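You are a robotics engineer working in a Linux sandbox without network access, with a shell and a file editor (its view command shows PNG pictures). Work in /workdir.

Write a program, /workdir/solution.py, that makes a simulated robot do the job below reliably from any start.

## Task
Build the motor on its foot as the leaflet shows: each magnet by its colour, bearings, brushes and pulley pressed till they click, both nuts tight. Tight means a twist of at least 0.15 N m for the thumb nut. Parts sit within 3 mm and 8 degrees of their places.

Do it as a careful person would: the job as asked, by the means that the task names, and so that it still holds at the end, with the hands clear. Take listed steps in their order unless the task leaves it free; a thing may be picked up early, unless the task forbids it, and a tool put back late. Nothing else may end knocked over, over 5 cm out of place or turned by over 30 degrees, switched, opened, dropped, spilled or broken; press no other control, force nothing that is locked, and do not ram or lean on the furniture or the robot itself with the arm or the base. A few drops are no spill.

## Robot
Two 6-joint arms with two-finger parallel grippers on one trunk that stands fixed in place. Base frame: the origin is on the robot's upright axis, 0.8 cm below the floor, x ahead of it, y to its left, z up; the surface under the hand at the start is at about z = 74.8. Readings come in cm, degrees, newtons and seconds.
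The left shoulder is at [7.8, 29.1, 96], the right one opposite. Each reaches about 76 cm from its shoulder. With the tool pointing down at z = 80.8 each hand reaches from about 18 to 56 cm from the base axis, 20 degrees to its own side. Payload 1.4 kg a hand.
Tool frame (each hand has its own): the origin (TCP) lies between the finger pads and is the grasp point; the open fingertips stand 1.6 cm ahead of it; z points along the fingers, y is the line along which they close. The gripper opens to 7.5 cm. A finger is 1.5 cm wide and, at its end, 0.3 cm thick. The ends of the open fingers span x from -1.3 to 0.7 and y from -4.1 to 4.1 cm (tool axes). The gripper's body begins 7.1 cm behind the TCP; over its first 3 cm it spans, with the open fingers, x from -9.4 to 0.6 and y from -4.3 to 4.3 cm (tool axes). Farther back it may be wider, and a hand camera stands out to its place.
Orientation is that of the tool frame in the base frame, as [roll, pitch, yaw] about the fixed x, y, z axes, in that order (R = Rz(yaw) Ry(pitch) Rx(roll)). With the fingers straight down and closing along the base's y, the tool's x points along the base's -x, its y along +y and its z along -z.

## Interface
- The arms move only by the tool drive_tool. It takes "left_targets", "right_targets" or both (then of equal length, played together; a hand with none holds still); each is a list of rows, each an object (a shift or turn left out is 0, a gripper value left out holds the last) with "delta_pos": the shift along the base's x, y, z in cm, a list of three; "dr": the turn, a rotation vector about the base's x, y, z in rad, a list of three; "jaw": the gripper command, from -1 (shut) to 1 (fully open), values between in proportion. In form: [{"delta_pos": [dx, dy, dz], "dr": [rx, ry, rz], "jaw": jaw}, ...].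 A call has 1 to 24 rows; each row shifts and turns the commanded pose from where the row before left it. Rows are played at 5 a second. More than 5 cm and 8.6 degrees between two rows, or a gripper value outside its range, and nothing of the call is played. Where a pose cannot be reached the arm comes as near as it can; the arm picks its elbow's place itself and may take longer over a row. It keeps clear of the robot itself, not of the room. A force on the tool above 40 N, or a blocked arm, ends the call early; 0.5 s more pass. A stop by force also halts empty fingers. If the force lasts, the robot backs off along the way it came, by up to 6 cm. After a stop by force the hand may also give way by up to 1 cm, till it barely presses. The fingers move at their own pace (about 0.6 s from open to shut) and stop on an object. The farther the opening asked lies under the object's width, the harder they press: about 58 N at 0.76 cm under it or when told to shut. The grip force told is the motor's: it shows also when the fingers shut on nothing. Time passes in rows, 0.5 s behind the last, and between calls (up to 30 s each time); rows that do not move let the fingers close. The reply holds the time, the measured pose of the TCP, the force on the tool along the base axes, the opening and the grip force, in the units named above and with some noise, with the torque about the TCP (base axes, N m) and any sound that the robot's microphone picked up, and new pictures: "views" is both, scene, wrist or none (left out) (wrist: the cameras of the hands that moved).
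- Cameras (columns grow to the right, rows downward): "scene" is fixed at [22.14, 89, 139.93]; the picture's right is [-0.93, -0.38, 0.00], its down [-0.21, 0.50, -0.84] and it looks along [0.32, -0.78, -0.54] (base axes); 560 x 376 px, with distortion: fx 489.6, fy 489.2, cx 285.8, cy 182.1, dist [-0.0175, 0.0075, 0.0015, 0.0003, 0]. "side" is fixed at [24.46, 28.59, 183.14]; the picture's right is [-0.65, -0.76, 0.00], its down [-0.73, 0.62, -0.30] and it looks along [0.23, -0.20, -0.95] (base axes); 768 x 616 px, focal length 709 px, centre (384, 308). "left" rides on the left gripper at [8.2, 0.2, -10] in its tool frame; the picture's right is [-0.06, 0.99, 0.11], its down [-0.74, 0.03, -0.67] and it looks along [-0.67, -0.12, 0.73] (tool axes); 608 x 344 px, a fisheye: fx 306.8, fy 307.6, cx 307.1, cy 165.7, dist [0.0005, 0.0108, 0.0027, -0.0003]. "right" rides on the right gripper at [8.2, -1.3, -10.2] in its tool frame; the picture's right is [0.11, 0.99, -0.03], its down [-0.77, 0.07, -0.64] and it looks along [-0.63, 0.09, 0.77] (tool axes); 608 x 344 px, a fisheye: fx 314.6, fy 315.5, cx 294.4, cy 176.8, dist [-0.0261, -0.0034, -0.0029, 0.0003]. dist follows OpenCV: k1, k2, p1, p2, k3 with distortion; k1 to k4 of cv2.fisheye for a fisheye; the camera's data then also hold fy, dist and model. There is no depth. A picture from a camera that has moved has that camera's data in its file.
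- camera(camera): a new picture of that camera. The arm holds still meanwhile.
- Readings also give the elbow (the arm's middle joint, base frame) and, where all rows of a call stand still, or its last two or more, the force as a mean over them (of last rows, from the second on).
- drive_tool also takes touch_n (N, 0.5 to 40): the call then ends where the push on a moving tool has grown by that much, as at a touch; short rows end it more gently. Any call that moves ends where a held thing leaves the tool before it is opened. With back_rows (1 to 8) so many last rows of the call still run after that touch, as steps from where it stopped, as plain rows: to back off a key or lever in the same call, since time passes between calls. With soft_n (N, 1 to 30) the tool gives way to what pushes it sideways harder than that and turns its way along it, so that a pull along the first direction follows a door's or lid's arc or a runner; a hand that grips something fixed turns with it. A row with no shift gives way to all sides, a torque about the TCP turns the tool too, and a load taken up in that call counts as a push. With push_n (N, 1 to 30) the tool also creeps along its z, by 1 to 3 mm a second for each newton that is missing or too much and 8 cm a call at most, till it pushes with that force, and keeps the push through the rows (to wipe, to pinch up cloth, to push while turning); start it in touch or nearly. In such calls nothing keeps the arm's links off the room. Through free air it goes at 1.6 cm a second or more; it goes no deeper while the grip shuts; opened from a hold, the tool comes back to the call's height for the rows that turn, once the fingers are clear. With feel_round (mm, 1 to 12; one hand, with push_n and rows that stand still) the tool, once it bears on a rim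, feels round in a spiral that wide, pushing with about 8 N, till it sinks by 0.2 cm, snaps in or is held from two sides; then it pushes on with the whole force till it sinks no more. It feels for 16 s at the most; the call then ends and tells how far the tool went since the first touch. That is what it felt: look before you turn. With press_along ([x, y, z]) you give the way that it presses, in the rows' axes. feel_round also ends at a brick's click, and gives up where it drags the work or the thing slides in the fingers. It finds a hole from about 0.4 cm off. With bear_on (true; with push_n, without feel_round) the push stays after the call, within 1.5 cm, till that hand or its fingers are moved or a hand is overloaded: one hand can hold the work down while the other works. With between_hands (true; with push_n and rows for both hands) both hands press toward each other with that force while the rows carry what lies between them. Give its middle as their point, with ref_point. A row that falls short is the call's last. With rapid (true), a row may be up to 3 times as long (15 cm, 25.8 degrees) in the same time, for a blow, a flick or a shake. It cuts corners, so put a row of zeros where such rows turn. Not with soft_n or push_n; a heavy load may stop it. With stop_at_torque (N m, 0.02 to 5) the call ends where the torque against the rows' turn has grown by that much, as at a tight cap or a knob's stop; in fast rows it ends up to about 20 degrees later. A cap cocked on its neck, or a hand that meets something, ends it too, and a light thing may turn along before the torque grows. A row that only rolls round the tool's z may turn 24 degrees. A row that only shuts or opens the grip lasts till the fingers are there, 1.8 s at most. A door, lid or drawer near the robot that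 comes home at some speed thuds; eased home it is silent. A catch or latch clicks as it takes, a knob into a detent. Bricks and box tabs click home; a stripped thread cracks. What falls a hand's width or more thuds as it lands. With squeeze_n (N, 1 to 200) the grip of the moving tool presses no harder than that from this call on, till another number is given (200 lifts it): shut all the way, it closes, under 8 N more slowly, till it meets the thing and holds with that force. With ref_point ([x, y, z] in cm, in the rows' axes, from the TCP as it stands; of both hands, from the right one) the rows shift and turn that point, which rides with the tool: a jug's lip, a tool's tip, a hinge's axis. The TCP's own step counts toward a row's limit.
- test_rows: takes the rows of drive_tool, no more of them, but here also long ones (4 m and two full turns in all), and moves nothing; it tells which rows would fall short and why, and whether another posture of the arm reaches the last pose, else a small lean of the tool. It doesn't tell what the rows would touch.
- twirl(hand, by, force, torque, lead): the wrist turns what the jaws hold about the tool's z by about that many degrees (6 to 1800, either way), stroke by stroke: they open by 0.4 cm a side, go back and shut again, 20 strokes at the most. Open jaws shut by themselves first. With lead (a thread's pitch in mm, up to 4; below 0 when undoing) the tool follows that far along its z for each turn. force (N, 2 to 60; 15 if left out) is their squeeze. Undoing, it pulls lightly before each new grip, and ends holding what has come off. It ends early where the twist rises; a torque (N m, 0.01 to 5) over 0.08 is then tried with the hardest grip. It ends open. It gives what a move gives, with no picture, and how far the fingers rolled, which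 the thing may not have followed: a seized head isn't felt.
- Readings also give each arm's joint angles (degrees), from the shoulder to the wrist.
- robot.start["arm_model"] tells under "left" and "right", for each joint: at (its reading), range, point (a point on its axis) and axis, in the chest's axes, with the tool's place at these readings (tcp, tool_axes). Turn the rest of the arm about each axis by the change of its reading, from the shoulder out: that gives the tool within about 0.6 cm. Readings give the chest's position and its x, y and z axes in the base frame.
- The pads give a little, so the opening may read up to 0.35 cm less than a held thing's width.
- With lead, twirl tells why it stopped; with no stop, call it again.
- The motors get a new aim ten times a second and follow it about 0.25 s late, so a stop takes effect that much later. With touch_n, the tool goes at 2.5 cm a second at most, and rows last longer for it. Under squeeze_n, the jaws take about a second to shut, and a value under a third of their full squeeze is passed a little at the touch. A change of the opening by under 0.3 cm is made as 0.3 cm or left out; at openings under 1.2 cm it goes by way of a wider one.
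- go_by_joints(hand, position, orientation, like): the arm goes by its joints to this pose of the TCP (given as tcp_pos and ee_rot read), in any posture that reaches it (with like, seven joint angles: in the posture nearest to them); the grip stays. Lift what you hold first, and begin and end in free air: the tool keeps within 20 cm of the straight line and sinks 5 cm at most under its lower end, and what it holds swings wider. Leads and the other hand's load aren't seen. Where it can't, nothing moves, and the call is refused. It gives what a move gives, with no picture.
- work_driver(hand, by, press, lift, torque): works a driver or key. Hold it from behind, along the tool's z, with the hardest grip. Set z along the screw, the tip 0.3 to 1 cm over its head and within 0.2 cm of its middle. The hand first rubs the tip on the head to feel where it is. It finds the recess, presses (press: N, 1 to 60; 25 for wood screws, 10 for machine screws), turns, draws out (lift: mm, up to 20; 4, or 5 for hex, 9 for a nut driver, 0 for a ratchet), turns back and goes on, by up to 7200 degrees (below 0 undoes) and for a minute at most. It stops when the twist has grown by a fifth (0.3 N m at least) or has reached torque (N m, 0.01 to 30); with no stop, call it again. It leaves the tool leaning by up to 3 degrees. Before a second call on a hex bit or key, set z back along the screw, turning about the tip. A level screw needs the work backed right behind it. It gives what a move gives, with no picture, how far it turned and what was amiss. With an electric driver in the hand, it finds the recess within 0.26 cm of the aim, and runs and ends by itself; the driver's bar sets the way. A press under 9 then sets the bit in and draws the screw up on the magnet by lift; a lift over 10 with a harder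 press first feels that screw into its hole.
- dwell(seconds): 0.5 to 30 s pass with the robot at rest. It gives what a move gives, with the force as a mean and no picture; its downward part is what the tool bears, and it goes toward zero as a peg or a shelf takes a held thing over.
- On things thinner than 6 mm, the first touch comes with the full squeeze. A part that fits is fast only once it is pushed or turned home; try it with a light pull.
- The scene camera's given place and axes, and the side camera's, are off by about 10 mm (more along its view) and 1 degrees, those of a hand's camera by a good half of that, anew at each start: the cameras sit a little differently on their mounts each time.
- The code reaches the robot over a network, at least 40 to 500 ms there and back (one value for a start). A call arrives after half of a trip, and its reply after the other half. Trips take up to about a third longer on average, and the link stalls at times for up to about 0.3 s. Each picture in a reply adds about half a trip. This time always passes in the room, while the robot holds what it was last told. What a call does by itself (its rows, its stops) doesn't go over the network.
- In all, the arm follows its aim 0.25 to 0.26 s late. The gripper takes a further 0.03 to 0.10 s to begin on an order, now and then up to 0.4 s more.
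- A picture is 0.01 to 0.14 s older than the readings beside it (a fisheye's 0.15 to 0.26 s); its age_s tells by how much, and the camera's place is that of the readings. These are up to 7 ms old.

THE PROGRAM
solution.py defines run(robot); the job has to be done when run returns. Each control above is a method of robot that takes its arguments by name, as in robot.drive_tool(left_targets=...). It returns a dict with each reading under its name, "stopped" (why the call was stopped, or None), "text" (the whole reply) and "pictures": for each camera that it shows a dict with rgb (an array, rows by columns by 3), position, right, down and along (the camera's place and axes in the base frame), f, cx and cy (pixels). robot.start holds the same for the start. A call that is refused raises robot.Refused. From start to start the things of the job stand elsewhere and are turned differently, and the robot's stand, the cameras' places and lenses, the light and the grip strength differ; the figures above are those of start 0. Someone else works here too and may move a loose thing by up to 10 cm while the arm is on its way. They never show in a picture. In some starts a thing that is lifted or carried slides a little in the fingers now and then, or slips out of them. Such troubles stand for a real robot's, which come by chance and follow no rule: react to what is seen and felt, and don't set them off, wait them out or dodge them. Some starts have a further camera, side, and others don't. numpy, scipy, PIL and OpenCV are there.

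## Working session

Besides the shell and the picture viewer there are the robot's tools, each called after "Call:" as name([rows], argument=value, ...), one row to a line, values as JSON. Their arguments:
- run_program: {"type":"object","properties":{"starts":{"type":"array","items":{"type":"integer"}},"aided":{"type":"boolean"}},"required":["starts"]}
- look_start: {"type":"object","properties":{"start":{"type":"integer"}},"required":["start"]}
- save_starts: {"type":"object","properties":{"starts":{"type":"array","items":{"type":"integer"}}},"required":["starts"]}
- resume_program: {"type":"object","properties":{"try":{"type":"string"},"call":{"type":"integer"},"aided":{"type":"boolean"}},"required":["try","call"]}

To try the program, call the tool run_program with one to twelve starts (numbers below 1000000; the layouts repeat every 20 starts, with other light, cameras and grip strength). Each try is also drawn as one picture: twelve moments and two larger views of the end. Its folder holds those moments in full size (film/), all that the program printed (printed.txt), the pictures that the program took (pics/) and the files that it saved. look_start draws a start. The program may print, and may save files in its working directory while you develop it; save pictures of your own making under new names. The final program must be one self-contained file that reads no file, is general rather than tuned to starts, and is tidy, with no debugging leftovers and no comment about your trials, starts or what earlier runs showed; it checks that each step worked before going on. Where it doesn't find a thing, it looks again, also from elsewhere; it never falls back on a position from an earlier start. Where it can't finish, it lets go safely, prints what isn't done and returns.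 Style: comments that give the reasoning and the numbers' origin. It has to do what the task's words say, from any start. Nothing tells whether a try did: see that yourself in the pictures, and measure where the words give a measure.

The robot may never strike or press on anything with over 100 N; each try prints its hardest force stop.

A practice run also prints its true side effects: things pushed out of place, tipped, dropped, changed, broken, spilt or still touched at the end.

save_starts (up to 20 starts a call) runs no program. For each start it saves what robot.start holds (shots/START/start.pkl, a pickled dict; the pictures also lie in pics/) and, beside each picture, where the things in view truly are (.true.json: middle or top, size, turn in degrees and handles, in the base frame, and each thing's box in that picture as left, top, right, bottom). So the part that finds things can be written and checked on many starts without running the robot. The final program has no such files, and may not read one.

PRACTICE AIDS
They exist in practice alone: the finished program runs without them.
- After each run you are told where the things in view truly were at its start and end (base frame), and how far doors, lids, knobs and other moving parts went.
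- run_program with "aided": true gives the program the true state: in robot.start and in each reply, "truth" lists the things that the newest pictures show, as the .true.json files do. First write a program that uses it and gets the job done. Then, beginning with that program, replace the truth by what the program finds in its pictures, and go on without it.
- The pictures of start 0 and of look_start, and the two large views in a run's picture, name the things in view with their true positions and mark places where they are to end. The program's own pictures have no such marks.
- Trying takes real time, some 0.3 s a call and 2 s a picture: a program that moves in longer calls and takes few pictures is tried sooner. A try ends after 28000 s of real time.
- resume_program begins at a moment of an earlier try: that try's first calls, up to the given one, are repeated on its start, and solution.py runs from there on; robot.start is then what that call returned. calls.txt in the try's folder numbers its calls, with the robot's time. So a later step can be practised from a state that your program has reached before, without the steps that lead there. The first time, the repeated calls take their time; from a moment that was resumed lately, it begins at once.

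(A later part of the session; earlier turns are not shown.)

```bash
cd /workdir && cat src/a_geom.py src/b_view.py src/c_arm.py
```

```text
import itertools
import math
from collections import namedtuple

import cv2
import numpy as np
from scipy.ndimage import gaussian_filter1d
from scipy.spatial import ConvexHull
from scipy.spatial.distance import cdist
from scipy.spatial.transform import Rotation

UP = np.array([0.0, 0.0, 1.0])


def unit(v):
    v = np.asarray(v, float)
    return v / (np.linalg.norm(v, axis=-1, keepdims=True) + 1e-12)


def rot(vector):
    return cv2.Rodrigues(np.asarray(vector, float))[0]


def rotvec(matrix):
    return Rotation.from_matrix(matrix).as_rotvec()


def pose(turn=None, place=(0, 0, 0)):
    T = np.eye(4)
    if turn is not None:
        T[:3, :3] = turn
    T[:3, 3] = place
    return T


def inverse(T):
    return pose(T[:3, :3].T, -T[:3, :3].T @ T[:3, 3])


def apply(T, points):
    return np.asarray(points, float) @ T[:3, :3].T + T[:3, 3]


def difference(A, B):
    """The turn (rad, base axes) and shift that lead from pose B to pose A."""
    return np.r_[rotvec(A[:3, :3] @ B[:3, :3].T), A[:3, 3] - B[:3, 3]]


def moved(T, twist):
    return pose(rot(twist[:3]) @ T[:3, :3], T[:3, 3] + twist[3:])


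def shifted(T, shift):
    T = np.array(T)
    T[..., :3, 3] += shift
    return T


def about(axis, degrees):
    return rot(unit(axis) * math.radians(degrees))


def wrap(degrees):
    return (degrees + 180.0) % 360.0 - 180.0


def signed_angle(a, b, axis):
    a = a - axis * (a @ axis)
    b = b - axis * (b @ axis)
    return math.degrees(math.atan2(np.cross(a, b) @ axis, a @ b))


class Kinematics:
    JOINTS = (0, 1, 3, 4, 5, 6)

    def __init__(self, start, side):
        m = start["arm_model"][side]
        chest = pose(np.array(start["chest axes"]).T, start["chest position"])
        j = list(self.JOINTS)
        self.shift = np.zeros(3)
        self.q0 = np.array(m["at"])[j]
        self.range = np.array(m["range"])[j]
        self.points = apply(chest, np.array(m["point"])[j])
        self.axes = unit(np.array(m["axis"])[j] @ chest[:3, :3].T)
        u, _, vt = np.linalg.svd(np.array(m["tool_axes"]).T)
        self.tool0 = chest @ pose(u @ vt, m["tcp"])
        square = np.array([0.0, 0.0, 90.0, 90.0, 90.0, 0.0])
        links = self.links(square)
        self.points = np.array([apply(T, p) for T, p in zip(links, self.points)])
        self.axes = np.array([T[:3, :3] @ a for T, a in zip(links, self.axes)]).round()
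        self.tool0, self.q0 = links[-1] @ self.tool0, square
        self.base = self.points[0]
        self.shoulder = self.points[1] - [self.base[0], self.base[1], 0]
        self.upper = np.linalg.norm(self.points[2] - self.points[1])
        fore = self.points[3] - self.points[2]
        self.fore, self.crank = np.linalg.norm(fore), math.atan2(fore[2], fore[0])
        self.wrist0 = np.array([*self.points[5][:2], self.points[4][2]])
        self.neck = self.points[3][2] - self.wrist0[2]
        self.wrist = apply(inverse(self.tool0), self.wrist0)
        self.mirror = self.axes[0][2]

    def links(self, q):
        """How each link has moved from the posture q0, for one or many sets of joint angles."""
        screws = np.zeros((6, 4, 4))
        screws[:, :3, :3] = np.cross(np.eye(3), self.axes[:, None])
        screws[:, :3, 3] = np.cross(self.points, self.axes)
        angle = np.radians(q - self.q0)[..., None, None]
        turns = np.eye(4) + np.sin(angle) * screws + (1 - np.cos(angle)) * (screws @ screws)
        return list(itertools.accumulate(np.moveaxis(turns, -3, 0), np.matmul, initial=pose(None, self.shift)))[1:]

    def forward(self, q):
        return self.links(q)[-1] @ self.tool0

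    def solve(self, T):
        """Joint angles for one or many tool poses, and how many degrees they stay clear of every limit."""
        T = np.asarray(T)
        R = T[..., :3, :3]
        w = T[..., :3, 3] + R @ self.wrist - self.shift - [self.base[0], self.base[1], 0]
        az = np.arctan2(w[..., 1], w[..., 0])
        out = np.stack([np.cos(az), np.sin(az), 0 * az], -1)
        side = np.cross(UP, out)
        z = R[..., 2]
        pitch = np.arctan2((z * out).sum(-1), -z[..., 2])
        swing = np.arcsin(np.clip((z * side).sum(-1), -1, 1))
        ahead = out * np.cos(pitch)[..., None] + UP * np.sin(pitch)[..., None]
        roll = np.arctan2((np.cross(-ahead, R[..., 0]) * z).sum(-1), (-ahead * R[..., 0]).sum(-1))
        r = np.hypot(w[..., 0], w[..., 1]) - self.neck * np.sin(pitch) - self.shoulder[0]
        h = w[..., 2] + self.neck * np.cos(pitch) - self.shoulder[2]
        d = np.hypot(r, h)
        c = (self.upper ** 2 + self.fore ** 2 - d * d) / (2 * self.upper * self.fore)
        elbow = np.arccos(np.clip(c, -1, 1)) - self.crank
        lift = np.arctan2(r, h) - np.arccos(np.clip((self.upper ** 2 + d * d - self.fore ** 2) / (2 * self.upper * d), -1, 1))
        q = np.degrees(np.stack([self.mirror * az, lift, math.pi - elbow, elbow - lift - pitch,
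                                 math.pi / 2 - self.mirror * swing, self.mirror * roll], -1))
        margin = np.minimum(q - self.range[:, 0], self.range[:, 1] - q).min(-1)
        # A stretched elbow counts as a limit too, and so does a wrist so near that the camera meets the shoulder.
        return q, np.min([margin, 5 * (self.upper + self.fore - d), 3 * (np.hypot(w[..., 0], w[..., 1]) - 18)], 0)

    def jacobian(self, q, point=None):
        """Turn (rad) and shift (cm) of the tool at a point, for one radian of each joint."""
        links = np.array(self.links(q))
        point = (links[-1] @ self.tool0)[:3, 3] if point is None else point
        axes = np.einsum("jab,jb->ja", links[:, :3, :3], self.axes)
        pivots = np.einsum("jab,jb->ja", links[:, :3, :3], self.points) + links[:, :3, 3]
        return np.vstack([axes.T, np.cross(axes, point - pivots).T])

    def refine(self, q, T):
        """Joint readings come in tenths of a degree; the TCP, in tenths of a millimetre, sharpens them."""
        weight = np.array([1 / math.radians(0.1)] * 3 + [1 / 0.015] * 3)
        J = self.jacobian(q) * weight[:, None] * math.radians(1)
        return q + np.linalg.solve(J.T @ J + np.eye(6) / 0.1 ** 2, J.T @ (weight * difference(shifted(T, self.shift), self.forward(q))))


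# ---------------------------------------------------------------- pictures

def sample(image, uv, method=cv2.INTER_LINEAR):
    """Bilinear samples of an image at any array of pixel positions."""
    flat = np.ascontiguousarray(uv, np.float32).reshape(-1, 2)
    count = len(flat)
    flat = np.pad(flat, ((0, -count % 512 if count else 512), (0, 0))).reshape(-1, 512, 2)
    out = cv2.remap(image, flat, None, method, borderMode=cv2.BORDER_REPLICATE)
    return out.reshape(-1, *image.shape[2:])[:count].reshape(uv.shape[:-1] + image.shape[2:])


def blur(image, sigma):
    return cv2.GaussianBlur(image, (0, 0), sigma)


def disc(radius):
    return cv2.getStructuringElement(cv2.MORPH_ELLIPSE, (2 * radius + 1, 2 * radius + 1))


def stated_pose(picture):
    u, _, vt = np.linalg.svd(np.array([picture["right"], picture["down"], picture["along"]]).T)
    return pose(u @ vt, picture["position"])


class Lens:
    """The fisheye of a hand camera (OpenCV's model), in the camera's own axes."""

    def __init__(self, picture):
        self.focal = np.array([picture["f"], picture.get("fy", picture["f"])])
        self.centre = np.array([picture["cx"], picture["cy"]])
        self.k = np.array(picture["dist"], float)
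        self.shape = picture["rgb"].shape[:2]
        radius = np.linalg.norm(np.stack(np.meshgrid(*map(np.arange, self.shape[::-1])), -1) - self.centre, axis=-1)
        rings = radius.astype(int).ravel()
        light = np.bincount(rings, picture["rgb"].max(-1).ravel() > 22) / np.maximum(np.bincount(rings), 1)
        self.lit = (radius < np.flatnonzero(light > 0.5).max() - 6).astype(np.uint8)
        self.lit = np.pad(self.lit[3:-3, 3:-3], 3)

    def bend(self, t):
        t2 = t * t
        return 1 + t2 * (self.k[0] + t2 * (self.k[1] + t2 * (self.k[2] + t2 * self.k[3])))

    def project(self, points):
        r = np.hypot(points[..., 0], points[..., 1]) + 1e-9
        t = np.arctan2(r, points[..., 2])
        return self.centre + self.focal * points[..., :2] * (t * self.bend(np.minimum(t, 1.3)) / r)[..., None]

    def rays(self, uv):
        xy = (uv - self.centre) / self.focal
        r = t = np.hypot(xy[..., 0], xy[..., 1]) + 1e-9
        for _ in range(6):
            t = r / self.bend(np.minimum(t, 1.3))
        return np.concatenate([xy * (np.sin(t) / r)[..., None], np.cos(t)[..., None]], -1)


# ---------------------------------------------------------------- arms

# Degrees that a joint stays behind its command for friction, unloaded and for each N m it bears, and half its gear play.
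FRICTION = np.array([[0.4, 0.55, 0.58, 0.75, 0.75, 0.85], [0, 0.11, 0.06, 0.28, 0, 0]])
PLAY = np.array([0.17, 0.08, 0.05, 0.1, 0.13, 0.16])
# N m that a motor gives for each degree between command and reading.
STIFFNESS = np.radians([80.0, 80.0, 80.0, 10.0, 10.0, 10.0])
# Degrees that the two bending wrist joints sag, unread, under the level hand's weight.
SAG = (0.8, 0.35)
OPEN = 7.5
TIP = np.array([0.03, 0.0, 1.6])
WORKING = np.array([20.0, 35, 100, 45, 90, 0])
HOME = np.array([-20.0, 8, 98, 74, 90, 0])


class Failure(Exception):
    """A step didn't work; the caller looks again and tries anew."""


class Arm:
    def __init__(self, robot, side):
        self.robot, self.side = robot, side
        self.kin = Kinematics(robot.start, side)
        picture = robot.start["pictures"][side]
        self.lens = Lens(picture)
        self.read(robot.start)
        self.stated_mount = inverse(self.reading) @ stated_pose(picture)
        self.mount = self.stated_mount
        self.offset, self.residue, self.slack = np.zeros(6), np.zeros(6), np.zeros(6)
        self.command, self.friction = self.q.copy(), FRICTION
        self.lag_doubt = np.diag(np.r_[0.3 * FRICTION.ravel(), np.zeros(7)] ** 2)
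        self.push, self.push_point = np.zeros(3), TIP
        self.other = self.held = self.hold = None

    def read(self, reply):
        side = self.side
        turn = Rotation.from_euler("xyz", reply[side + "_ee_rot"], degrees=True).as_matrix()
        self.reading = pose(turn, reply[side + "_tcp_pos"])
        self.q = self.kin.refine(np.array(reply[side + "_joint angles"])[list(self.kin.JOINTS)], self.reading)
        self.width = reply[side + "_grip_width"]
        self.force = np.array(reply.get(side + "_mean force", reply[side + "_contact_force"]))
        self.torque = np.array(reply[side + "_wrist_torque"])
        self.reply = reply

    def bend(self, q):
        """What the true joint angles have beyond the motors' readings q."""
        pitch, swing = math.radians(180 - q[1] - q[2] - q[3]), math.radians(90 - q[4])
        return self.offset + [0, 0, 0, SAG[0] * math.sin(pitch), SAG[1] * math.sin(swing) * math.cos(pitch), 0]

    def angles(self):
        return self.q + self.bend(self.q) - self.slack + self.residue

    def tool(self):
        return self.kin.forward(self.angles())

    def loads(self, q):
        """A row of ones, and one of the N m that the arm's own weight puts on each joint."""
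        moments = np.sin(np.radians([q[1], q[1] + q[2] - 13, 180 - q[1] - q[2] - q[3]])) * [7.7, 4.8, 1.3]
        return np.abs([np.ones(6), [0, moments.sum(), moments[1:].sum(), moments[2], 0, 0]])

    def band(self, q):
        return (self.friction * self.loads(q)).sum(0)

    def strain(self, q, force):
        """How far the commands must lie beyond the joints for the hand to exert a force at its push point."""
        return self.kin.jacobian(q, apply(self.kin.forward(q), self.push_point))[3:].T @ force / 100 / STIFFNESS

    def play(self, commands, jaw=None, push=None, **options):
        """Plays joint commands as rows, while the hand's force goes over to push. Returns why it stopped early, or None."""
        push = self.push if push is None else np.array(push, float)
        for first in range(0, len(commands), 24):
            part = np.array([self.command, *commands[first:first + 24]])
            strains = [self.strain(q, force) for q, force in zip(part, np.linspace(self.push, push, len(part)))]
            twists = [difference(b, a) for a, b in itertools.pairwise(self.kin.forward(part + strains))]
            rows = [{"delta_pos": twist[3:].tolist(), "dr": twist[:3].tolist()} for twist in twists]
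            if jaw is not None:
                rows[0]["jaw"] = float(np.clip(2 * jaw / OPEN - 1, -1, 1))
            before = self.q
            self.read(self.robot.drive_tool(**{self.side + "_targets": rows}, **options))
            stopped = self.reply["stopped"] or ("out of reach" if "out of reach" in self.reply["text"] else None)
            # Each link trails its motor, by up to the play, on the side from which the motor last came.
            came_from = before - self.slack
            for command in () if stopped else part[1:]:
                came_from = np.where(np.abs(command - part[-1]) > 2 * self.band(self.q) + 0.6, command, came_from)
            self.slack = np.clip(self.q - came_from, -PLAY, PLAY)
            # After a stop the robot goes on from where it has got to.
            self.command, self.push = (self.q.copy(), 0 * push) if stopped else (part[-1], push)
            if stopped:
                return stopped
        return None

    def steps(self, corners, step):
        """Joint commands along a polyline from the present command, at most `step` cm of tool travel apart."""
        out, last = [], self.command
        for corner in corners:
            J = max((self.kin.jacobian(q) @ np.radians(corner - last) for q in (last, (last + corner) / 2, corner)),
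                    key=lambda twist: np.linalg.norm(twist[3:]))
            count = int(max(np.linalg.norm(J[3:]) / step, np.linalg.norm(J[:3]) * 36 / step,
                            np.abs(corner - last).max() * 0.5 / step)) + 1
            out += [last + (corner - last) * (i + 1) / count for i in range(count)]
            last = corner
        return out

    def follow(self, corners, step=3.0, free=True, **options):
        """Goes through sets of true joint angles; each command leads its joint by the friction band and the play."""
        start, motor, slack, way, lead = self.q, self.q, self.slack, np.zeros(6), []
        for corner in corners:
            goal = corner - self.bend(corner) - self.residue
            moves = np.abs(goal + slack - motor) > 0.1
            turned = np.where(moves, np.sign(goal + slack - motor), way)
            if (turned != way).any():
                lead.append(motor + turned * self.band(motor))
            way, slack = turned, np.where(moves, turned * PLAY, slack)
            motor = np.where(moves, goal + slack, motor)
            lead.append(motor + way * self.band(motor))
        commands = [self.command] + self.steps(lead, step)
        # The last step is eased out, so that no joint overshoots.
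        ending = [commands[-1] + (commands[-2] - commands[-1]) * share for share in (0.35, 0.08, 0)]
        stopped = self.play(commands[1:-1] + ending, **options)
        if free and not stopped:
            self.learn_lag(np.where(np.abs(self.q - start) > 0.15, way, 0))
        return stopped

    def learn_lag(self, way):
        """A joint that has just moved rests one band behind its command.

        A Kalman filter shares out what differs among the friction, the commanded pose's slow drift and the load's weight.
        """
        offsets = np.c_[np.degrees(np.linalg.inv(self.kin.jacobian(self.q))), self.strain(self.q, UP)]
        H = np.hstack([*map(np.diag, way * self.loads(self.q)), offsets])[way != 0]
        error = (self.command - self.q - way * self.band(self.q))[way != 0]
        P = self.lag_doubt + np.diag(np.repeat([0, 1e-4, 0.012, 0], [12, 3, 3, 1]) ** 2)
        gain = P @ H.T @ np.linalg.inv(H @ P @ H.T + np.diag(0.25 ** 2 + 0.3 * error ** 2))
        step, self.lag_doubt = gain @ error, P - gain @ H @ P
        self.friction = self.friction + step[:12].reshape(2, 6)
        self.command, self.push = self.command - offsets @ step[12:], self.push + step[18] * UP

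    def expect_weight(self, doubt):
        self.lag_doubt[18], self.lag_doubt[:, 18], self.lag_doubt[18, 18] = 0, 0, doubt ** 2

    def line(self, *poses):
        """Joint angles along the straight ways from the tool's pose through the given ones."""
        way = []
        for a, b in itertools.pairwise((self.tool(), *poses)):
            twist = difference(b, a)
            count = int(max(np.linalg.norm(twist[3:]) / 2.0, np.linalg.norm(twist[:3]) / 0.1)) + 1
            way += [moved(a, twist * (i + 1) / count) for i in range(count)]
        corners, margins = self.kin.solve(way)
        if margins.min() < 1:
            raise Failure("a straight move leaves the arm's reach")
        return list(corners)

    def grip(self, opening, **options):
        self.expect_weight(0)
        self.play([self.q] * 3, jaw=opening, push=np.zeros(3), **options)

    def nudge(self, change):
        """Turns motors by fractions of a degree: their commands creep up to where the friction lets go."""
        goal, way = self.q + change, np.sign(change)
        for lead in np.arange(-0.3, 1.2, 0.13):
            if not way.any():
                break
            self.play([goal + way * (self.band(goal) + lead)])
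            way = np.where((goal - self.q) * way > 0.09, way, 0)

    def sinking(self, point):
        """How a point of the tool moves for each degree by which the shoulder alone lowers the arm."""
        return self.kin.jacobian(self.angles(), apply(self.tool(), point))[3:, 1] * math.radians(1)

    def trim(self, T, point=TIP, across=0.12, along=0.12, tilt=2.5, tries=3):
        """Brings a point of the tool to where pose T has it, by as few joints as will do.

        The tolerances are in cm across and along the way on which the shoulder lowers it, and in degrees.
        """
        way, weight = unit(self.sinking(point)), np.eye(6) / math.radians(tilt)
        weight[3:, 3:] = np.eye(3) / across + np.outer(way, way) * (1 / along - 1 / across)
        for _ in range(tries):
            here = self.tool() @ pose(None, point)
            error = weight @ difference(T @ pose(None, point), here)
            J = weight @ self.kin.jacobian(self.angles(), here[:3, 3]) * math.radians(1)
            best, change = error @ error - 0.5, np.zeros(6)
            for used in map(np.array, list(itertools.product((0, 1), repeat=6))[1:]):
                x = np.linalg.lstsq(J * used, error, rcond=None)[0] * used
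                # A joint that breaks loose jumps by some 0.15 degrees at least, and lands within about 0.1.
                x = np.sign(x) * np.maximum(np.abs(x), 0.15)
                cost = ((J @ x - error) ** 2).sum() + ((J * used * 0.1) ** 2).sum()
                if cost < best:
                    best, change = cost, x
            if not change.any():
                break
            self.nudge(np.where(change != 0, change + np.sign(change) * PLAY - self.slack, 0))
        return apply(T, point) - apply(self.tool(), point)

    def believe(self, T):
        """Takes T, which a picture showed, for the tool's true pose."""
        self.residue = self.residue + self.kin.solve(T)[0] - self.angles()
```

```bash
cd /workdir && cat src/d_shapes.py src/e_table.py
```

```text
# ---------------------------------------------------------------- shapes of the parts

def circle(radius, x=0.0, y=0.0, start=0.0, end=360.0):
    whole = end - start >= 360
    a = np.radians(np.linspace(start, end, int((end - start) / (7.5 if radius > 0.7 else 15)) + (not whole), endpoint=not whole))
    return np.c_[x + radius * np.cos(a), y + radius * np.sin(a)]


def oblong(length, width, x=0.0, y=0.0, turn=0.0):
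    corners = np.array([[-1, -1], [1, -1], [1, 1], [-1, 1]]) * [length / 2, width / 2] + [x, y]
    return corners @ about(UP, turn)[:2, :2].T


def sector(inner, outer, middle, half):
    span = {"start": middle - half, "end": middle + half}
    return np.vstack([circle(outer, **span), circle(inner, **span)[::-1]])


def hull(*outlines):
    points = np.vstack(outlines)
    return points[ConvexHull(points).vertices]


class Prism:
    """An outline with holes, drawn out along z from low to high."""
    CELL, RIM = 0.04, 2.0

    def __init__(self, colour, low, high, outline, *holes):
        self.colour, self.low, self.high = colour, low, high
        self.loops = [outline] + [hole[::-1] for hole in holes]
        self.box = np.array([[*outline.min(0), low], [*outline.max(0), high]])
        self.field = None

    def flat_distance(self, xy):
        origin = self.box[0, :2] - self.RIM
        if self.field is None:
            size = ((self.box[1, :2] + self.RIM - origin) / self.CELL).astype(int) + 2
            cells = (np.stack(np.meshgrid(*map(np.arange, size)), -1) * self.CELL + origin).astype(np.float32)
            nearest, inside = np.full(cells.shape[:2], np.inf), np.zeros(cells.shape[:2], bool)
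            for loop in self.loops:
                for a, b in zip(loop, np.roll(loop, -1, 0)):
                    x, y, d = cells[..., 0] - a[0], cells[..., 1] - a[1], b - a
                    t = np.clip((x * d[0] + y * d[1]) / (d @ d), 0, 1)
                    nearest = np.minimum(nearest, (x - t * d[0]) ** 2 + (y - t * d[1]) ** 2)
                    inside ^= ((cells[..., 1] < a[1]) != (cells[..., 1] < b[1])) & ((x * d[1] < y * d[0]) == (d[1] > 0))
            self.field = (np.sqrt(nearest) * np.where(inside, -1, 1)).astype(np.float32)
        within = np.clip(xy, origin, self.box[1, :2] + self.RIM)
        d, beyond = sample(self.field, (within - origin) / self.CELL), np.linalg.norm(xy - within, axis=-1)
        return np.where(beyond > 0, np.hypot(d, beyond), d)

    def distance(self, points):
        flat = self.flat_distance(points[..., :2])
        tall = np.maximum(self.low - points[..., 2], points[..., 2] - self.high)
        return np.where((flat > 0) & (tall > 0), np.hypot(flat, tall), np.maximum(flat, tall))

    def entry(self, origins, rays, shrink=0.0):
        """How far each ray runs before it is inside; infinite if it misses."""
        with np.errstate(divide="ignore", invalid="ignore"):
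            a, b = (self.box[0] + shrink - origins) / rays, (self.box[1] - shrink - origins) / rays
        first, last = np.maximum(np.minimum(a, b).max(-1), 0), np.maximum(a, b).min(-1)
        out, through = np.full(len(rays), np.inf), np.flatnonzero(first < last)
        if len(through) and self.high - self.low > 2 * shrink:
            first, last = first[through, None], last[through, None]
            t = first + (last - first) * np.linspace(0, 1, int(min((last - first).max() / 0.08, 60)) + 2)
            xy = np.broadcast_to(origins, rays.shape)[through, None, :2] + t[..., None] * rays[through, None, :2]
            out[through] = np.where(self.flat_distance(xy) < -shrink, t, np.inf).min(1)
        return out

    def edges(self, eye, spacing):
        """Points, directions and outward normals along the rims, the corners and the outline as seen from eye."""
        out = []
        for loop in self.loops:
            sides = np.roll(loop, -1, 0) - loop
            lengths, ahead = np.linalg.norm(sides, axis=1), unit(sides)
            normals, ends = ahead[:, ::-1] * [1, -1], np.cumsum(lengths)
            count = max(int(ends[-1] / spacing), 8)
            along = (np.arange(count) + 0.5) * ends[-1] / count
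            k = np.searchsorted(ends, along)
            xy, zero = loop[k] + ahead[k] * (along - ends[k] + lengths[k])[:, None], np.zeros(count)
            for z, face in ((self.low, -1), (self.high, 1)):
                out.append(np.c_[xy, zero + z, ahead[k], zero, normals[k], zero + face])
            facing = ((eye[:2] - loop) * normals).sum(1) > 0
            corner = (facing != np.roll(facing, 1)) | (facing & ((normals * np.roll(normals, 1, 0)).sum(1) < 0.7))
            count = int((self.high - self.low) / spacing)
            for k in np.flatnonzero(corner) if count else ():
                row = np.tile([*loop[k], 0, 0, 0, 1, *unit(normals[k] + normals[k - 1]), 0], (count, 1))
                row[:, 2] = self.low + (np.arange(count) + 0.5) * (self.high - self.low) / count
                out.append(row)
        return np.vstack(out)


class Shape:
    def __init__(self, *prisms):
        self.prisms = prisms
        self.box = np.array([np.min([p.box[0] for p in prisms], 0), np.max([p.box[1] for p in prisms], 0)])
        self.middle, self.radius = self.box.mean(0), np.linalg.norm(self.box[1] - self.box[0]) / 2
        corners = np.vstack([np.c_[p.loops[0], np.full(len(p.loops[0]), z)] for p in prisms for z in (p.low, p.high)])
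        self.corners = corners[ConvexHull(corners).vertices]

    def distance(self, points):
        return np.min([p.distance(points) for p in self.prisms], 0)


STUD, WINDOW = 3.9, 1.95
SHAPES = {
    "foot": Shape(
        Prism("dark", 0, 0.3, oblong(9.0, 5.0)), Prism("dark", 0.3, 1.18, oblong(12.34, 8.34)),
        Prism("red", 1.18, 1.2, oblong(4.08, 0.82, 0, -3.54)), Prism("blue", 1.18, 1.2, oblong(4.08, 0.82, 0, 3.54)),
        Prism("light", 1.18, 1.53, circle(2.9)), Prism("light", 1.53, 2.17, circle(1.77), circle(1.29)),
        Prism("light", 1.53, 2.17, sector(1.7, 2.59, 0, 26)), Prism("light", 1.53, 2.17, sector(1.7, 2.59, 180, 26)),
        Prism("steel", 1.18, 9.55, circle(0.23, STUD)), Prism("steel", 1.18, 9.55, circle(0.23, -STUD))),
    "bearing": Shape(Prism("steel", 0, 0.8, circle(1.19), circle(0.44)), Prism("orange", -0.01, 0.81, circle(1.0), circle(0.64))),
    "red magnet": Shape(Prism("red", 0, 4.4, sector(1.97, 2.55, 90, 58))),
    "blue magnet": Shape(Prism("blue", 0, 4.4, sector(1.97, 2.55, 90, 58))),
    "armature": Shape(
        Prism("steel", 0, 10.88, circle(0.39)), Prism("copper", 1.1, 4.7, circle(1.4)), Prism("steel", 1.5, 4.1, circle(1.66)),
        Prism("copper", 4.7, 5.08, circle(2.33))),
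    "spacer": Shape(Prism("brass", 0, 0.8, circle(0.79), circle(0.43))),
    "can": Shape(Prism("steel", 0, 6.2, circle(2.89), circle(2.65))),
    "shield": Shape(
        Prism("light", 0, 0.85, hull(circle(2.9), circle(0.9, STUD), circle(0.9, -STUD)), circle(0.48), circle(0.29, STUD),
              circle(0.29, -STUD), oblong(0.84, 0.65, 0, WINDOW), oblong(0.84, 0.65, 0, -WINDOW)),
        Prism("light", 0.85, 1.28, circle(1.43), circle(1.23))),
    "brush": Shape(Prism("dark", 0, 1.72, oblong(0.8, 0.56)), Prism("yellow", 1.72, 2.95, oblong(1.18, 0.8))),
    "nut": Shape(Prism("brass", 0, 0.4, circle(0.6), circle(0.28)), Prism("brass", 0.4, 1.3, circle(1.08), circle(0.28))),
    "fan": Shape(
        Prism("cream", 0, 2.0, circle(0.92), circle(0.42)), Prism("cream", 0.8, 1.0, circle(2.5), circle(0.6)),
        *[Prism("cream", 1.0, 1.8, oblong(1.7, 0.19, 1.64, 0, 45 * k)) for k in range(8)]),
    "pulley": Shape(
        Prism("dark", 0, 0.2, circle(1.2), circle(0.6)), Prism("dark", 0, 1.4, circle(0.85), circle(0.43)),
        Prism("dark", 1.2, 1.4, circle(1.2), circle(0.6))),
    "block": Shape(
        Prism("wood", 0, 0.6, oblong(14.0, 5.0)),
        Prism("wood", 0, 2.4, oblong(15.0, 6.0), circle(1.75, -4.2), oblong(0.9, 0.7, 0.8), oblong(0.9, 0.7, 5.0))),
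}


class Body:
    """A thing in the room: a shape, its size against the nominal one, and its pose."""

    def __init__(self, kind, T, scale):
        self.kind, self.shape, self.T, self.scale = kind, SHAPES[kind], T, scale

    def at(self, T):
        return Body(self.kind, T, self.scale)

    def local(self, points):
        return (points - self.T[:3, 3]) @ self.T[:3, :3] / self.scale

    def world(self, points):
        return apply(self.T, np.asarray(points) * self.scale)

    def middle(self):
        return self.world(self.shape.middle)

    def corners(self):
        return self.world(self.shape.corners)

    def distance(self, points, exact_within=3.0):
        p = self.local(points)
        d = np.linalg.norm(np.maximum(np.maximum(self.shape.box[0] - p, p - self.shape.box[1]), 0), axis=-1)
        near = d < exact_within
        if near.any():
            d[near] = self.shape.distance(p[near])
        return d * self.scale

    def entries(self, origins, rays, shrink=0.0):
        origins, rays = self.local(origins), rays @ self.T[:3, :3]
        out = np.full((len(self.shape.prisms), len(rays)), np.inf)
        near = np.linalg.norm(np.cross(self.shape.middle - origins, rays), axis=-1) < self.shape.radius
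        if near.any():
            origins = np.broadcast_to(origins, rays.shape)[near]
            out[:, near] = [p.entry(origins, rays[near], shrink) for p in self.shape.prisms]
        return out * self.scale

    def edges(self, eye):
        """The edges that the body itself doesn't hide from eye, about four pixels apart."""
        local = self.local(eye)
        spacing = max(np.linalg.norm(local - self.shape.middle) / 75, 0.15)
        rows = np.vstack([p.edges(local, spacing) for p in self.shape.prisms])
        # A rim that goes on flush into a neighbouring prism is no edge.
        real = self.shape.distance(rows[:, :3] + rows[:, 6:] * [0.06, 0.06, -0.005]) > 0
        points = self.world(rows[real, :3])
        seen = np.isinf(self.entries(points, unit(eye - points), 0.025).min(0))
        return points[seen], rows[real][seen, 3:6] @ self.T[:3, :3].T


# ---------------------------------------------------------------- shape of the hand

class Convex:
    """A convex piece of the hand in tool axes; it rides along y with `slide` times the opening."""

    def __init__(self, corners, slide=0.0):
        self.corners, self.slide = np.array(corners, float), np.array([0, slide, 0])
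        self.planes = np.unique(ConvexHull(self.corners).equations.round(5), axis=0)

    def blocks(self, a, b, width, swell):
        """Which of the straight lines from the points a to b pass through the piece."""
        da, db = ((p - self.slide * width) @ self.planes[:, :3].T + self.planes[:, 3] - swell for p in (a, b))
        t = da / (da - db + 1e-12)
        first, last = np.where(da > 0, t, 0).max(-1), np.where(db > 0, t, 1).min(-1)
        return (first < last) & ~((da > 0) & (db > 0)).any(-1)


def brick(xs, ys, zs, slide=0.0):
    return Convex(list(itertools.product(xs, ys, zs)), slide)


FINGER_END = [[0.7, 0, 1.6], [-0.3, 0, 1.6], [0.7, 0.2, 1.6], [-0.3, 0.2, 1.6], [0.7, 0, -1.6], [0.7, 0.75, -1.6], [-3.8, 0, -1.6], [-3.8, 0.75, -1.6]]
FINGER_ROOT = FINGER_END[4:] + [[0.7, 2.35, -5.5], [0.7, 2.35, -7], [0.7, 0.3, -7], [-9.4, 0.3, -7], [-9.4, 2.35, -7], [-9.4, 2.35, -5.5], [-9.4, 0.2, -3.6], [-9.4, 1.6, -3.6]]
FINGERS = [Convex(np.array(piece) * [1, side, 1], side / 2) for piece in (FINGER_END, FINGER_ROOT) for side in (1, -1)]
HAND = FINGERS + [
    brick((-4.4, 0.7), (-2.4, 3.6), (-8.0, -6.6), -0.5), brick((-9.4, -4.4), (-3.6, 2.4), (-8.0, -6.6), 0.5),
    brick((-9.6, 0.7), (-4.3, 4.3), (-10.1, -7.4)), brick((-9.6, -1.4), (-3, 3), (-20, -10))]
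# Corners of the two fingers' outlines as their own camera sees them: from the pad's back edge over the tip to the root.
FINGER_OUTLINES = {side: np.array([[-3.8, 0.12, -2.22], [-0.57, -0.01, 1.57], [0.62, 0.02, 1.61], [0.65, 0.27, 1.63],
                                   [0.64, 0.77, -1.08], *root])
                   for side, root in ((1, [[0.69, 2.51, -5.32], [0.61, 2.4, -6.5]]), (-1, [[0.66, 2.41, -5.1], [1.12, 2.05, -6.5]]))}
SHUT = -0.22                           # the pads give when they meet, though the opening reads 0


def hand_mask(arm, width):
    """1 where a picture shows the room: not the own fingers, and not the black beyond the fisheye's circle."""
    free = np.zeros(arm.lens.shape, np.uint8)
    free[2:-2, 2:-2] = 1
    for piece in HAND[:-1]:
        corners = apply(inverse(arm.mount), piece.corners + piece.slide * width)
        lines = corners[:, None] + (corners[None] - corners[:, None]) * np.array([0, 0.25, 0.5])[:, None, None, None]
        cv2.fillConvexPoly(free, cv2.convexHull(arm.lens.project(lines.reshape(-1, 3)).round().astype(np.int32)), 0)
    return cv2.erode(free * arm.lens.lit, disc(3)).astype(np.float32)


# ---------------------------------------------------------------- the table's grain as a map

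GRID = 8                               # map cells per cm: a hand camera's resolution from 38 cm
MAP_LOW, MAP_SIZE = np.array([16.0, -72.0]), (76 * GRID, 160 * GRID)
BLOCK = 24                             # cells per patch: 3 cm hold several streaks of the grain
# What the calibrated arm model leaves open: degrees per joint, then rad and cm at the camera.
JOINT_DOUBT = np.array([0.14, 0.1, 0.1, 0.16, 0.16, 0.2])
POSE_DOUBT = np.array([0.001] * 3 + [0.03] * 3)


class View:
    """One picture of a hand camera with the arm's state; T is the best estimate of the camera's pose."""

    def __init__(self, arm, picture):
        self.arm, self.lens, self.rgb = arm, arm.lens, np.ascontiguousarray(picture["rgb"])
        self.q = arm.kin.refine(arm.q, stated_pose(picture) @ inverse(arm.stated_mount))
        self.slack, self.width = arm.slack.copy(), arm.width
        self.T = self.predicted()
        self.other_hand = (arm.other.tool(), arm.other.width)
        self.floats = None

    @property
    def free(self):
        return hand_mask(self.arm, self.width)

    def image(self):
        if self.floats is None:
            self.floats = self.rgb.astype(np.float32)
        return self.floats

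    def hands(self):
        return (self.T @ inverse(self.arm.mount), self.width), self.other_hand

    def angles(self):
        return self.q + self.arm.bend(self.q) - self.slack

    def predicted(self):
        return self.arm.kin.forward(self.angles()) @ self.arm.mount

    def jacobian(self):
        return self.arm.kin.jacobian(self.angles(), self.T[:3, 3]) * math.radians(1)

    def doubt(self):
        J = self.jacobian() * JOINT_DOUBT
        return J @ J.T + np.diag(POSE_DOUBT ** 2)

    def project(self, points):
        return self.lens.project((points - self.T[:3, 3]) @ self.T[:3, :3])

    def shows(self, uv):
        return sample(self.free, uv) > 0.99

    def logs(self):
        return np.log(blur(self.rgb.astype(np.float32), 0.9) + 8)


def tints(logs):
    """Two colour measures free of brightness: the first is even all over the table, the second shows its grain."""
    return logs @ np.array([[-0.4, 1.0], [1.0, -0.7], [-0.6, -0.3]], np.float32)


class Grain:
    """The grain on a piece of the map, with weights that say where it is known."""

    def __init__(self, texture, weight, soft=0.0):
        self.texture = blur(texture, soft) if soft else texture
        self.weight = weight
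        self.inner = cv2.erode((weight > 0).astype(np.float32), disc(2))
        self.dx, self.dy = cv2.Sobel(self.texture, -1, 1, 0) / 8, cv2.Sobel(self.texture, -1, 0, 1) / 8

    def flow(self, other):
        """Patch centres, how far the other's grain lies from this one's there (cells), and root weights."""
        rows, columns = (n // BLOCK for n in self.texture.shape)
        both = self.inner * other.inner

        def mean(x):
            return cv2.resize((x * both)[:rows * BLOCK, :columns * BLOCK], (columns, rows), interpolation=cv2.INTER_AREA)

        full = mean(1) > 0.5
        if not full.any():
            return np.zeros((0, 2)), np.zeros((0, 2)), np.zeros((0, 2, 2))
        change = self.texture - other.texture
        # Products of the two pictures' gradients: their noise is independent and drops out.
        mixed = mean(self.dx * other.dy + self.dy * other.dx) / 2
        H = np.stack([mean(self.dx * other.dx), mixed, mixed, mean(self.dy * other.dy)], -1)[full].reshape(-1, 2, 2).astype(float)
        pull = np.stack([mean((self.dx + other.dx) * change), mean((self.dy + other.dy) * change)], -1)[full] / 2
        values, vectors = np.linalg.eigh(H)
        noise = mean(change * change)[full] + 1e-7
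        good = (values[:, 0] > 1e-9) & (mean(self.texture * other.texture)[full] > 0.6 * noise)
        # About 20 independent samples lie in a patch.
        weight = np.sqrt(20 * values[good] / noise[good, None])[..., None] * vectors[good].transpose(0, 2, 1) * GRID
        return (np.argwhere(full)[good][:, ::-1] + 0.5) * BLOCK, np.linalg.solve(H[good], pull[good][..., None])[..., 0], weight


class Table:
    """The table top's height and grain. Matching pictures on it finds where the cameras truly were."""

    def __init__(self, height):
        self.z = height
        self.tint = {}
        self.sum, self.weight = np.zeros(MAP_SIZE[::-1], np.float32), np.zeros(MAP_SIZE[::-1], np.float32)

    def points(self, cells):
        xy = cells / GRID + MAP_LOW
        return np.concatenate([xy, np.full(xy.shape[:-1] + (1,), self.z)], -1)

    def learn_colour(self, views):
        for side in {view.arm.side for view in views}:
            seen = []
            for view in views:
                if view.arm.side == side:
                    uv, sharp = self.lookup(view)
                    uv = uv[::8, 14 * GRID:46 * GRID:8][sharp[::8, 14 * GRID:46 * GRID:8] > 0]
                    seen.append(sample(tints(view.logs()), uv[view.shows(uv)]))
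            self.tint[side] = np.median(np.concatenate(seen), 0)

    def lookup(self, view, window=None):
        """For each map cell its pixel in the view, and a weight that falls with the pixel's size on the table."""
        (x0, y0), (x1, y1) = window or ((0, 0), MAP_SIZE)
        coarse = np.stack(np.meshgrid(np.arange(x0, x1, 4), np.arange(y0, y1, 4)), -1) + 1.5
        points = self.points(coarse)
        stretch = ((points - view.T[:3, 3]) ** 2).sum(-1) / max(view.T[2, 3] - self.z, 0.1)
        fine = cv2.resize(np.dstack([view.project(points), stretch]).astype(np.float32), (x1 - x0, y1 - y0))
        return np.ascontiguousarray(fine[..., :2]), (fine[..., 2] < 110) / (1 + (fine[..., 2] / 45) ** 4)

    def grain(self, view, window=None, hidden=None):
        logs = view.logs()
        tint = tints(logs)
        edge = np.sqrt((cv2.Sobel(logs, -1, 1, 0) ** 2 + cv2.Sobel(logs, -1, 0, 1) ** 2).sum(-1)) / 8
        bare = (np.abs(tint[..., 0] - self.tint[view.arm.side][0]) < 0.08) & (edge < 0.06)
        bare = cv2.morphologyEx(bare.astype(np.uint8), cv2.MORPH_CLOSE, disc(1)) * view.free
        bare = cv2.erode(bare if hidden is None else bare * ~hidden, disc(2))
        uv, sharp = self.lookup(view, window)
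        known = ((cv2.remap(bare, uv, None, cv2.INTER_LINEAR) > 0.99) & (sharp > 0)).astype(np.float32)
        flat = cv2.remap(np.ascontiguousarray(tint[..., 1]), uv, None, cv2.INTER_LINEAR) * known
        # A band pass: without the sensor's grain, and without the slow changes of the light.
        texture = blur(flat, 1) / (blur(known, 1) + 1e-5) - blur(flat, 6) / (blur(known, 6) + 1e-5)
        return texture * known, (known * sharp).astype(np.float32)

    def rays(self, view, cells):
        return unit(apply(inverse(view.T), self.points(cells)))

    def hits(self, T, rays):
        """Where a camera's rays meet the table, and how that changes as the camera turns and shifts."""
        d = rays @ T[:3, :3].T
        reach = d * ((self.z - T[2, 3]) / d[:, 2:])
        slide = np.concatenate([np.tile(np.eye(2), (len(d), 1, 1)), (-d[:, :2] / d[:, 2:])[..., None]], -1)
        return T[:2, 3] + reach[:, :2], np.concatenate([np.cross(reach[:, None], slide), slide], -1)

    def coarse_matches(self, views):
        """Features of the grain, for pictures that may still be 10 cm out of register."""
        sift, found, matches = cv2.SIFT_create(contrastThreshold=0.02, edgeThreshold=30), [], []
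        for view in views:
            texture, weight = self.grain(view)
            image = np.clip(128 + 2000 * texture, 0, 255).astype(np.uint8)
            keys = list({k.pt: k for k in sift.detect(image, cv2.erode((weight > 0).astype(np.uint8), disc(4)))}.values())
            for key in keys:
                key.angle = 0
            keys, codes = sift.compute(image, keys)
            found.append((np.array([k.pt for k in keys]), codes))
        for i, j in itertools.combinations(range(len(views)), 2):
            if min(len(found[i][0]), len(found[j][0])) < 10:
                continue
            pairs = [a for a, b in cv2.BFMatcher().knnMatch(found[i][1], found[j][1], 2) if a.distance < 0.8 * b.distance]
            a, b = found[i][0][[p.queryIdx for p in pairs]], found[j][0][[p.trainIdx for p in pairs]]
            near = np.linalg.norm(a - b, axis=1) < 15 * GRID
            if near.sum() < 8:
                continue
            warp, agree = cv2.estimateAffine2D(a[near], b[near], ransacReprojThreshold=5)
            if warp is not None and agree.sum() >= 8 and np.abs(warp[:, :2] - np.eye(2)).max() < 0.5:
                keep = np.flatnonzero(near)[agree[:, 0] > 0]
                matches.append((i, j, self.rays(views[i], a[keep]), self.rays(views[j], b[keep]),
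                                np.tile(np.eye(2) / 0.15, (len(keep), 1, 1))))
        return matches

    def fine_matches(self, views):
        grains, matches = [Grain(*self.grain(view)) for view in views], []
        for i, j in itertools.combinations(range(len(views)), 2):
            cells, shift, weight = grains[i].flow(grains[j])
            if len(cells) >= 4:
                matches.append((i, j, self.rays(views[i], cells - shift / 2), self.rays(views[j], cells + shift / 2), weight))
        return matches

    def adjust(self, arms, views, matches, rounds):
        """Least squares over the cameras' poses, each arm's joint offsets and camera mount, and the table's height."""
        count = len(views)
        size = 6 * count + 15 * len(arms) + 1
        heights = [view.T[2, 3] - self.z for view in views]
        for left in range(rounds, 0, -1):
            H, g = np.zeros((size, size)), np.zeros(size)

            def add(index, J, r, information=None):
                JT = J.T if information is None else J.T @ information
                H[np.ix_(index, index)] += JT @ J
                g[index] += JT @ r

            for i, j, a, b, weight in matches:
                (x, Ja), (y, Jb) = self.hits(views[i].T, a), self.hits(views[j].T, b)
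                # Misses count relative to the cameras' height, or shrinking everything would lessen them.
                height = views[i].T[2, 3] + views[j].T[2, 3] - 2 * self.z
                weight = weight * (heights[i] + heights[j]) / height
                r, J = (weight @ (x - y)[..., None])[..., 0], weight @ np.concatenate([Ja, -Jb], -1)
                J[..., [5, 11]] -= r[..., None] / height
                J = np.concatenate([J, -J[..., [5]] - J[..., [11]]], -1)
                trust = 1 / np.hypot(1, np.linalg.norm(r, axis=1) / max(2, 1.6 ** (left - 2)))
                add(np.r_[6 * i:6 * i + 6, 6 * j:6 * j + 6, size - 1],
                    (J * trust[:, None, None]).reshape(-1, 13), (r * trust[:, None]).ravel())
            for i, view in enumerate(views):
                first = 6 * count + 15 * arms.index(view.arm)
                axes = np.kron(np.eye(2), view.arm.kin.forward(view.angles())[:3, :3])
                add(np.r_[6 * i:6 * i + 6, first:first + 15], np.hstack([np.eye(6), -view.jacobian(), -axes, -np.eye(6)[:, 3:]]),
                    difference(view.T, view.predicted()), np.linalg.inv(view.doubt()))
            for k, arm in enumerate(arms):
                first = 6 * count + 15 * k
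                add(np.r_[first:first + 6], np.eye(6), arm.offset, np.diag(np.array([0.4, 0.3, 0.3, 2.5, 2.5, 2.5]) ** -2))
                add(np.r_[first + 6:first + 12], np.eye(6), difference(arm.mount, arm.seen_mount), arm.mount_information)
                add(np.r_[first + 12:first + 15], np.eye(3), arm.kin.shift, np.diag(np.array([1.5, 0.6, 0.3]) ** -2))
                # In a working posture the fingertips lie only some millimetres from their reading.
                J = np.hstack([arm.kin.jacobian(WORKING)[3:] * math.radians(1), np.eye(3)])
                add(np.r_[first:first + 6, first + 12:first + 15], J, J @ np.r_[arm.offset, arm.kin.shift], np.eye(3) / 0.4 ** 2)
            H[-1, -1] += 0.1
            step = -np.linalg.solve(H, g)
            for i, view in enumerate(views):
                view.T = moved(view.T, step[6 * i:6 * i + 6])
            for k, arm in enumerate(arms):
                first = 6 * count + 15 * k
                arm.offset = arm.offset + step[first:first + 6]
                arm.mount = moved(arm.mount, step[first + 6:first + 12])
                arm.kin.shift = arm.kin.shift + step[first + 12:first + 15]
            self.z += step[-1]

    def calibrate(self, arms, views):
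        self.learn_colour(views)
        self.adjust(arms, views, self.coarse_matches(views), 10)
        for _ in range(2):
            self.adjust(arms, views, self.fine_matches(views), 3)
        for view in views:
            texture, weight = self.grain(view)
            self.sum += texture * weight
            self.weight += weight

    def register(self, view, hidden=None):
        """Corrects a new picture's camera pose by the map; the arm's model fills in what the grain leaves open."""
        middle = (view.T[:2, 3] + 16 * view.T[:2, 2] - MAP_LOW) * GRID
        low = np.clip((middle - 30 * GRID).astype(int), 0, np.array(MAP_SIZE) - 60 * GRID)
        window = (tuple(low), tuple(low + 60 * GRID))
        cut = np.s_[low[1]:low[1] + 60 * GRID, low[0]:low[0] + 60 * GRID]
        mapped = self.sum[cut] / (self.weight[cut] + 1e-6)
        expected, information = view.predicted(), np.linalg.inv(2 * view.doubt())
        H = information
        for soft in (2.0, 0.8, 0.0):
            texture, known = self.grain(view, window, hidden)
            cells, shift, weight = Grain(texture, known, soft).flow(Grain(mapped, self.weight[cut], soft))
            rays, places = self.rays(view, cells + low - shift / 2), self.points(cells + low + shift / 2)[:, :2]
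            for tolerance in (12, 5, 2, 2):
                x, J = self.hits(view.T, rays)
                r = (weight @ (x - places)[..., None])[..., 0]
                trust = 1 / np.hypot(1, np.linalg.norm(r, axis=1) / tolerance)
                J, r = (weight @ J * trust[:, None, None]).reshape(-1, 6), (r * trust[:, None]).ravel()
                H = J.T @ J + information
                view.T = moved(view.T, -np.linalg.solve(H, J.T @ r + information @ difference(view.T, expected)))
        view.information, view.patches = H, len(cells)
```

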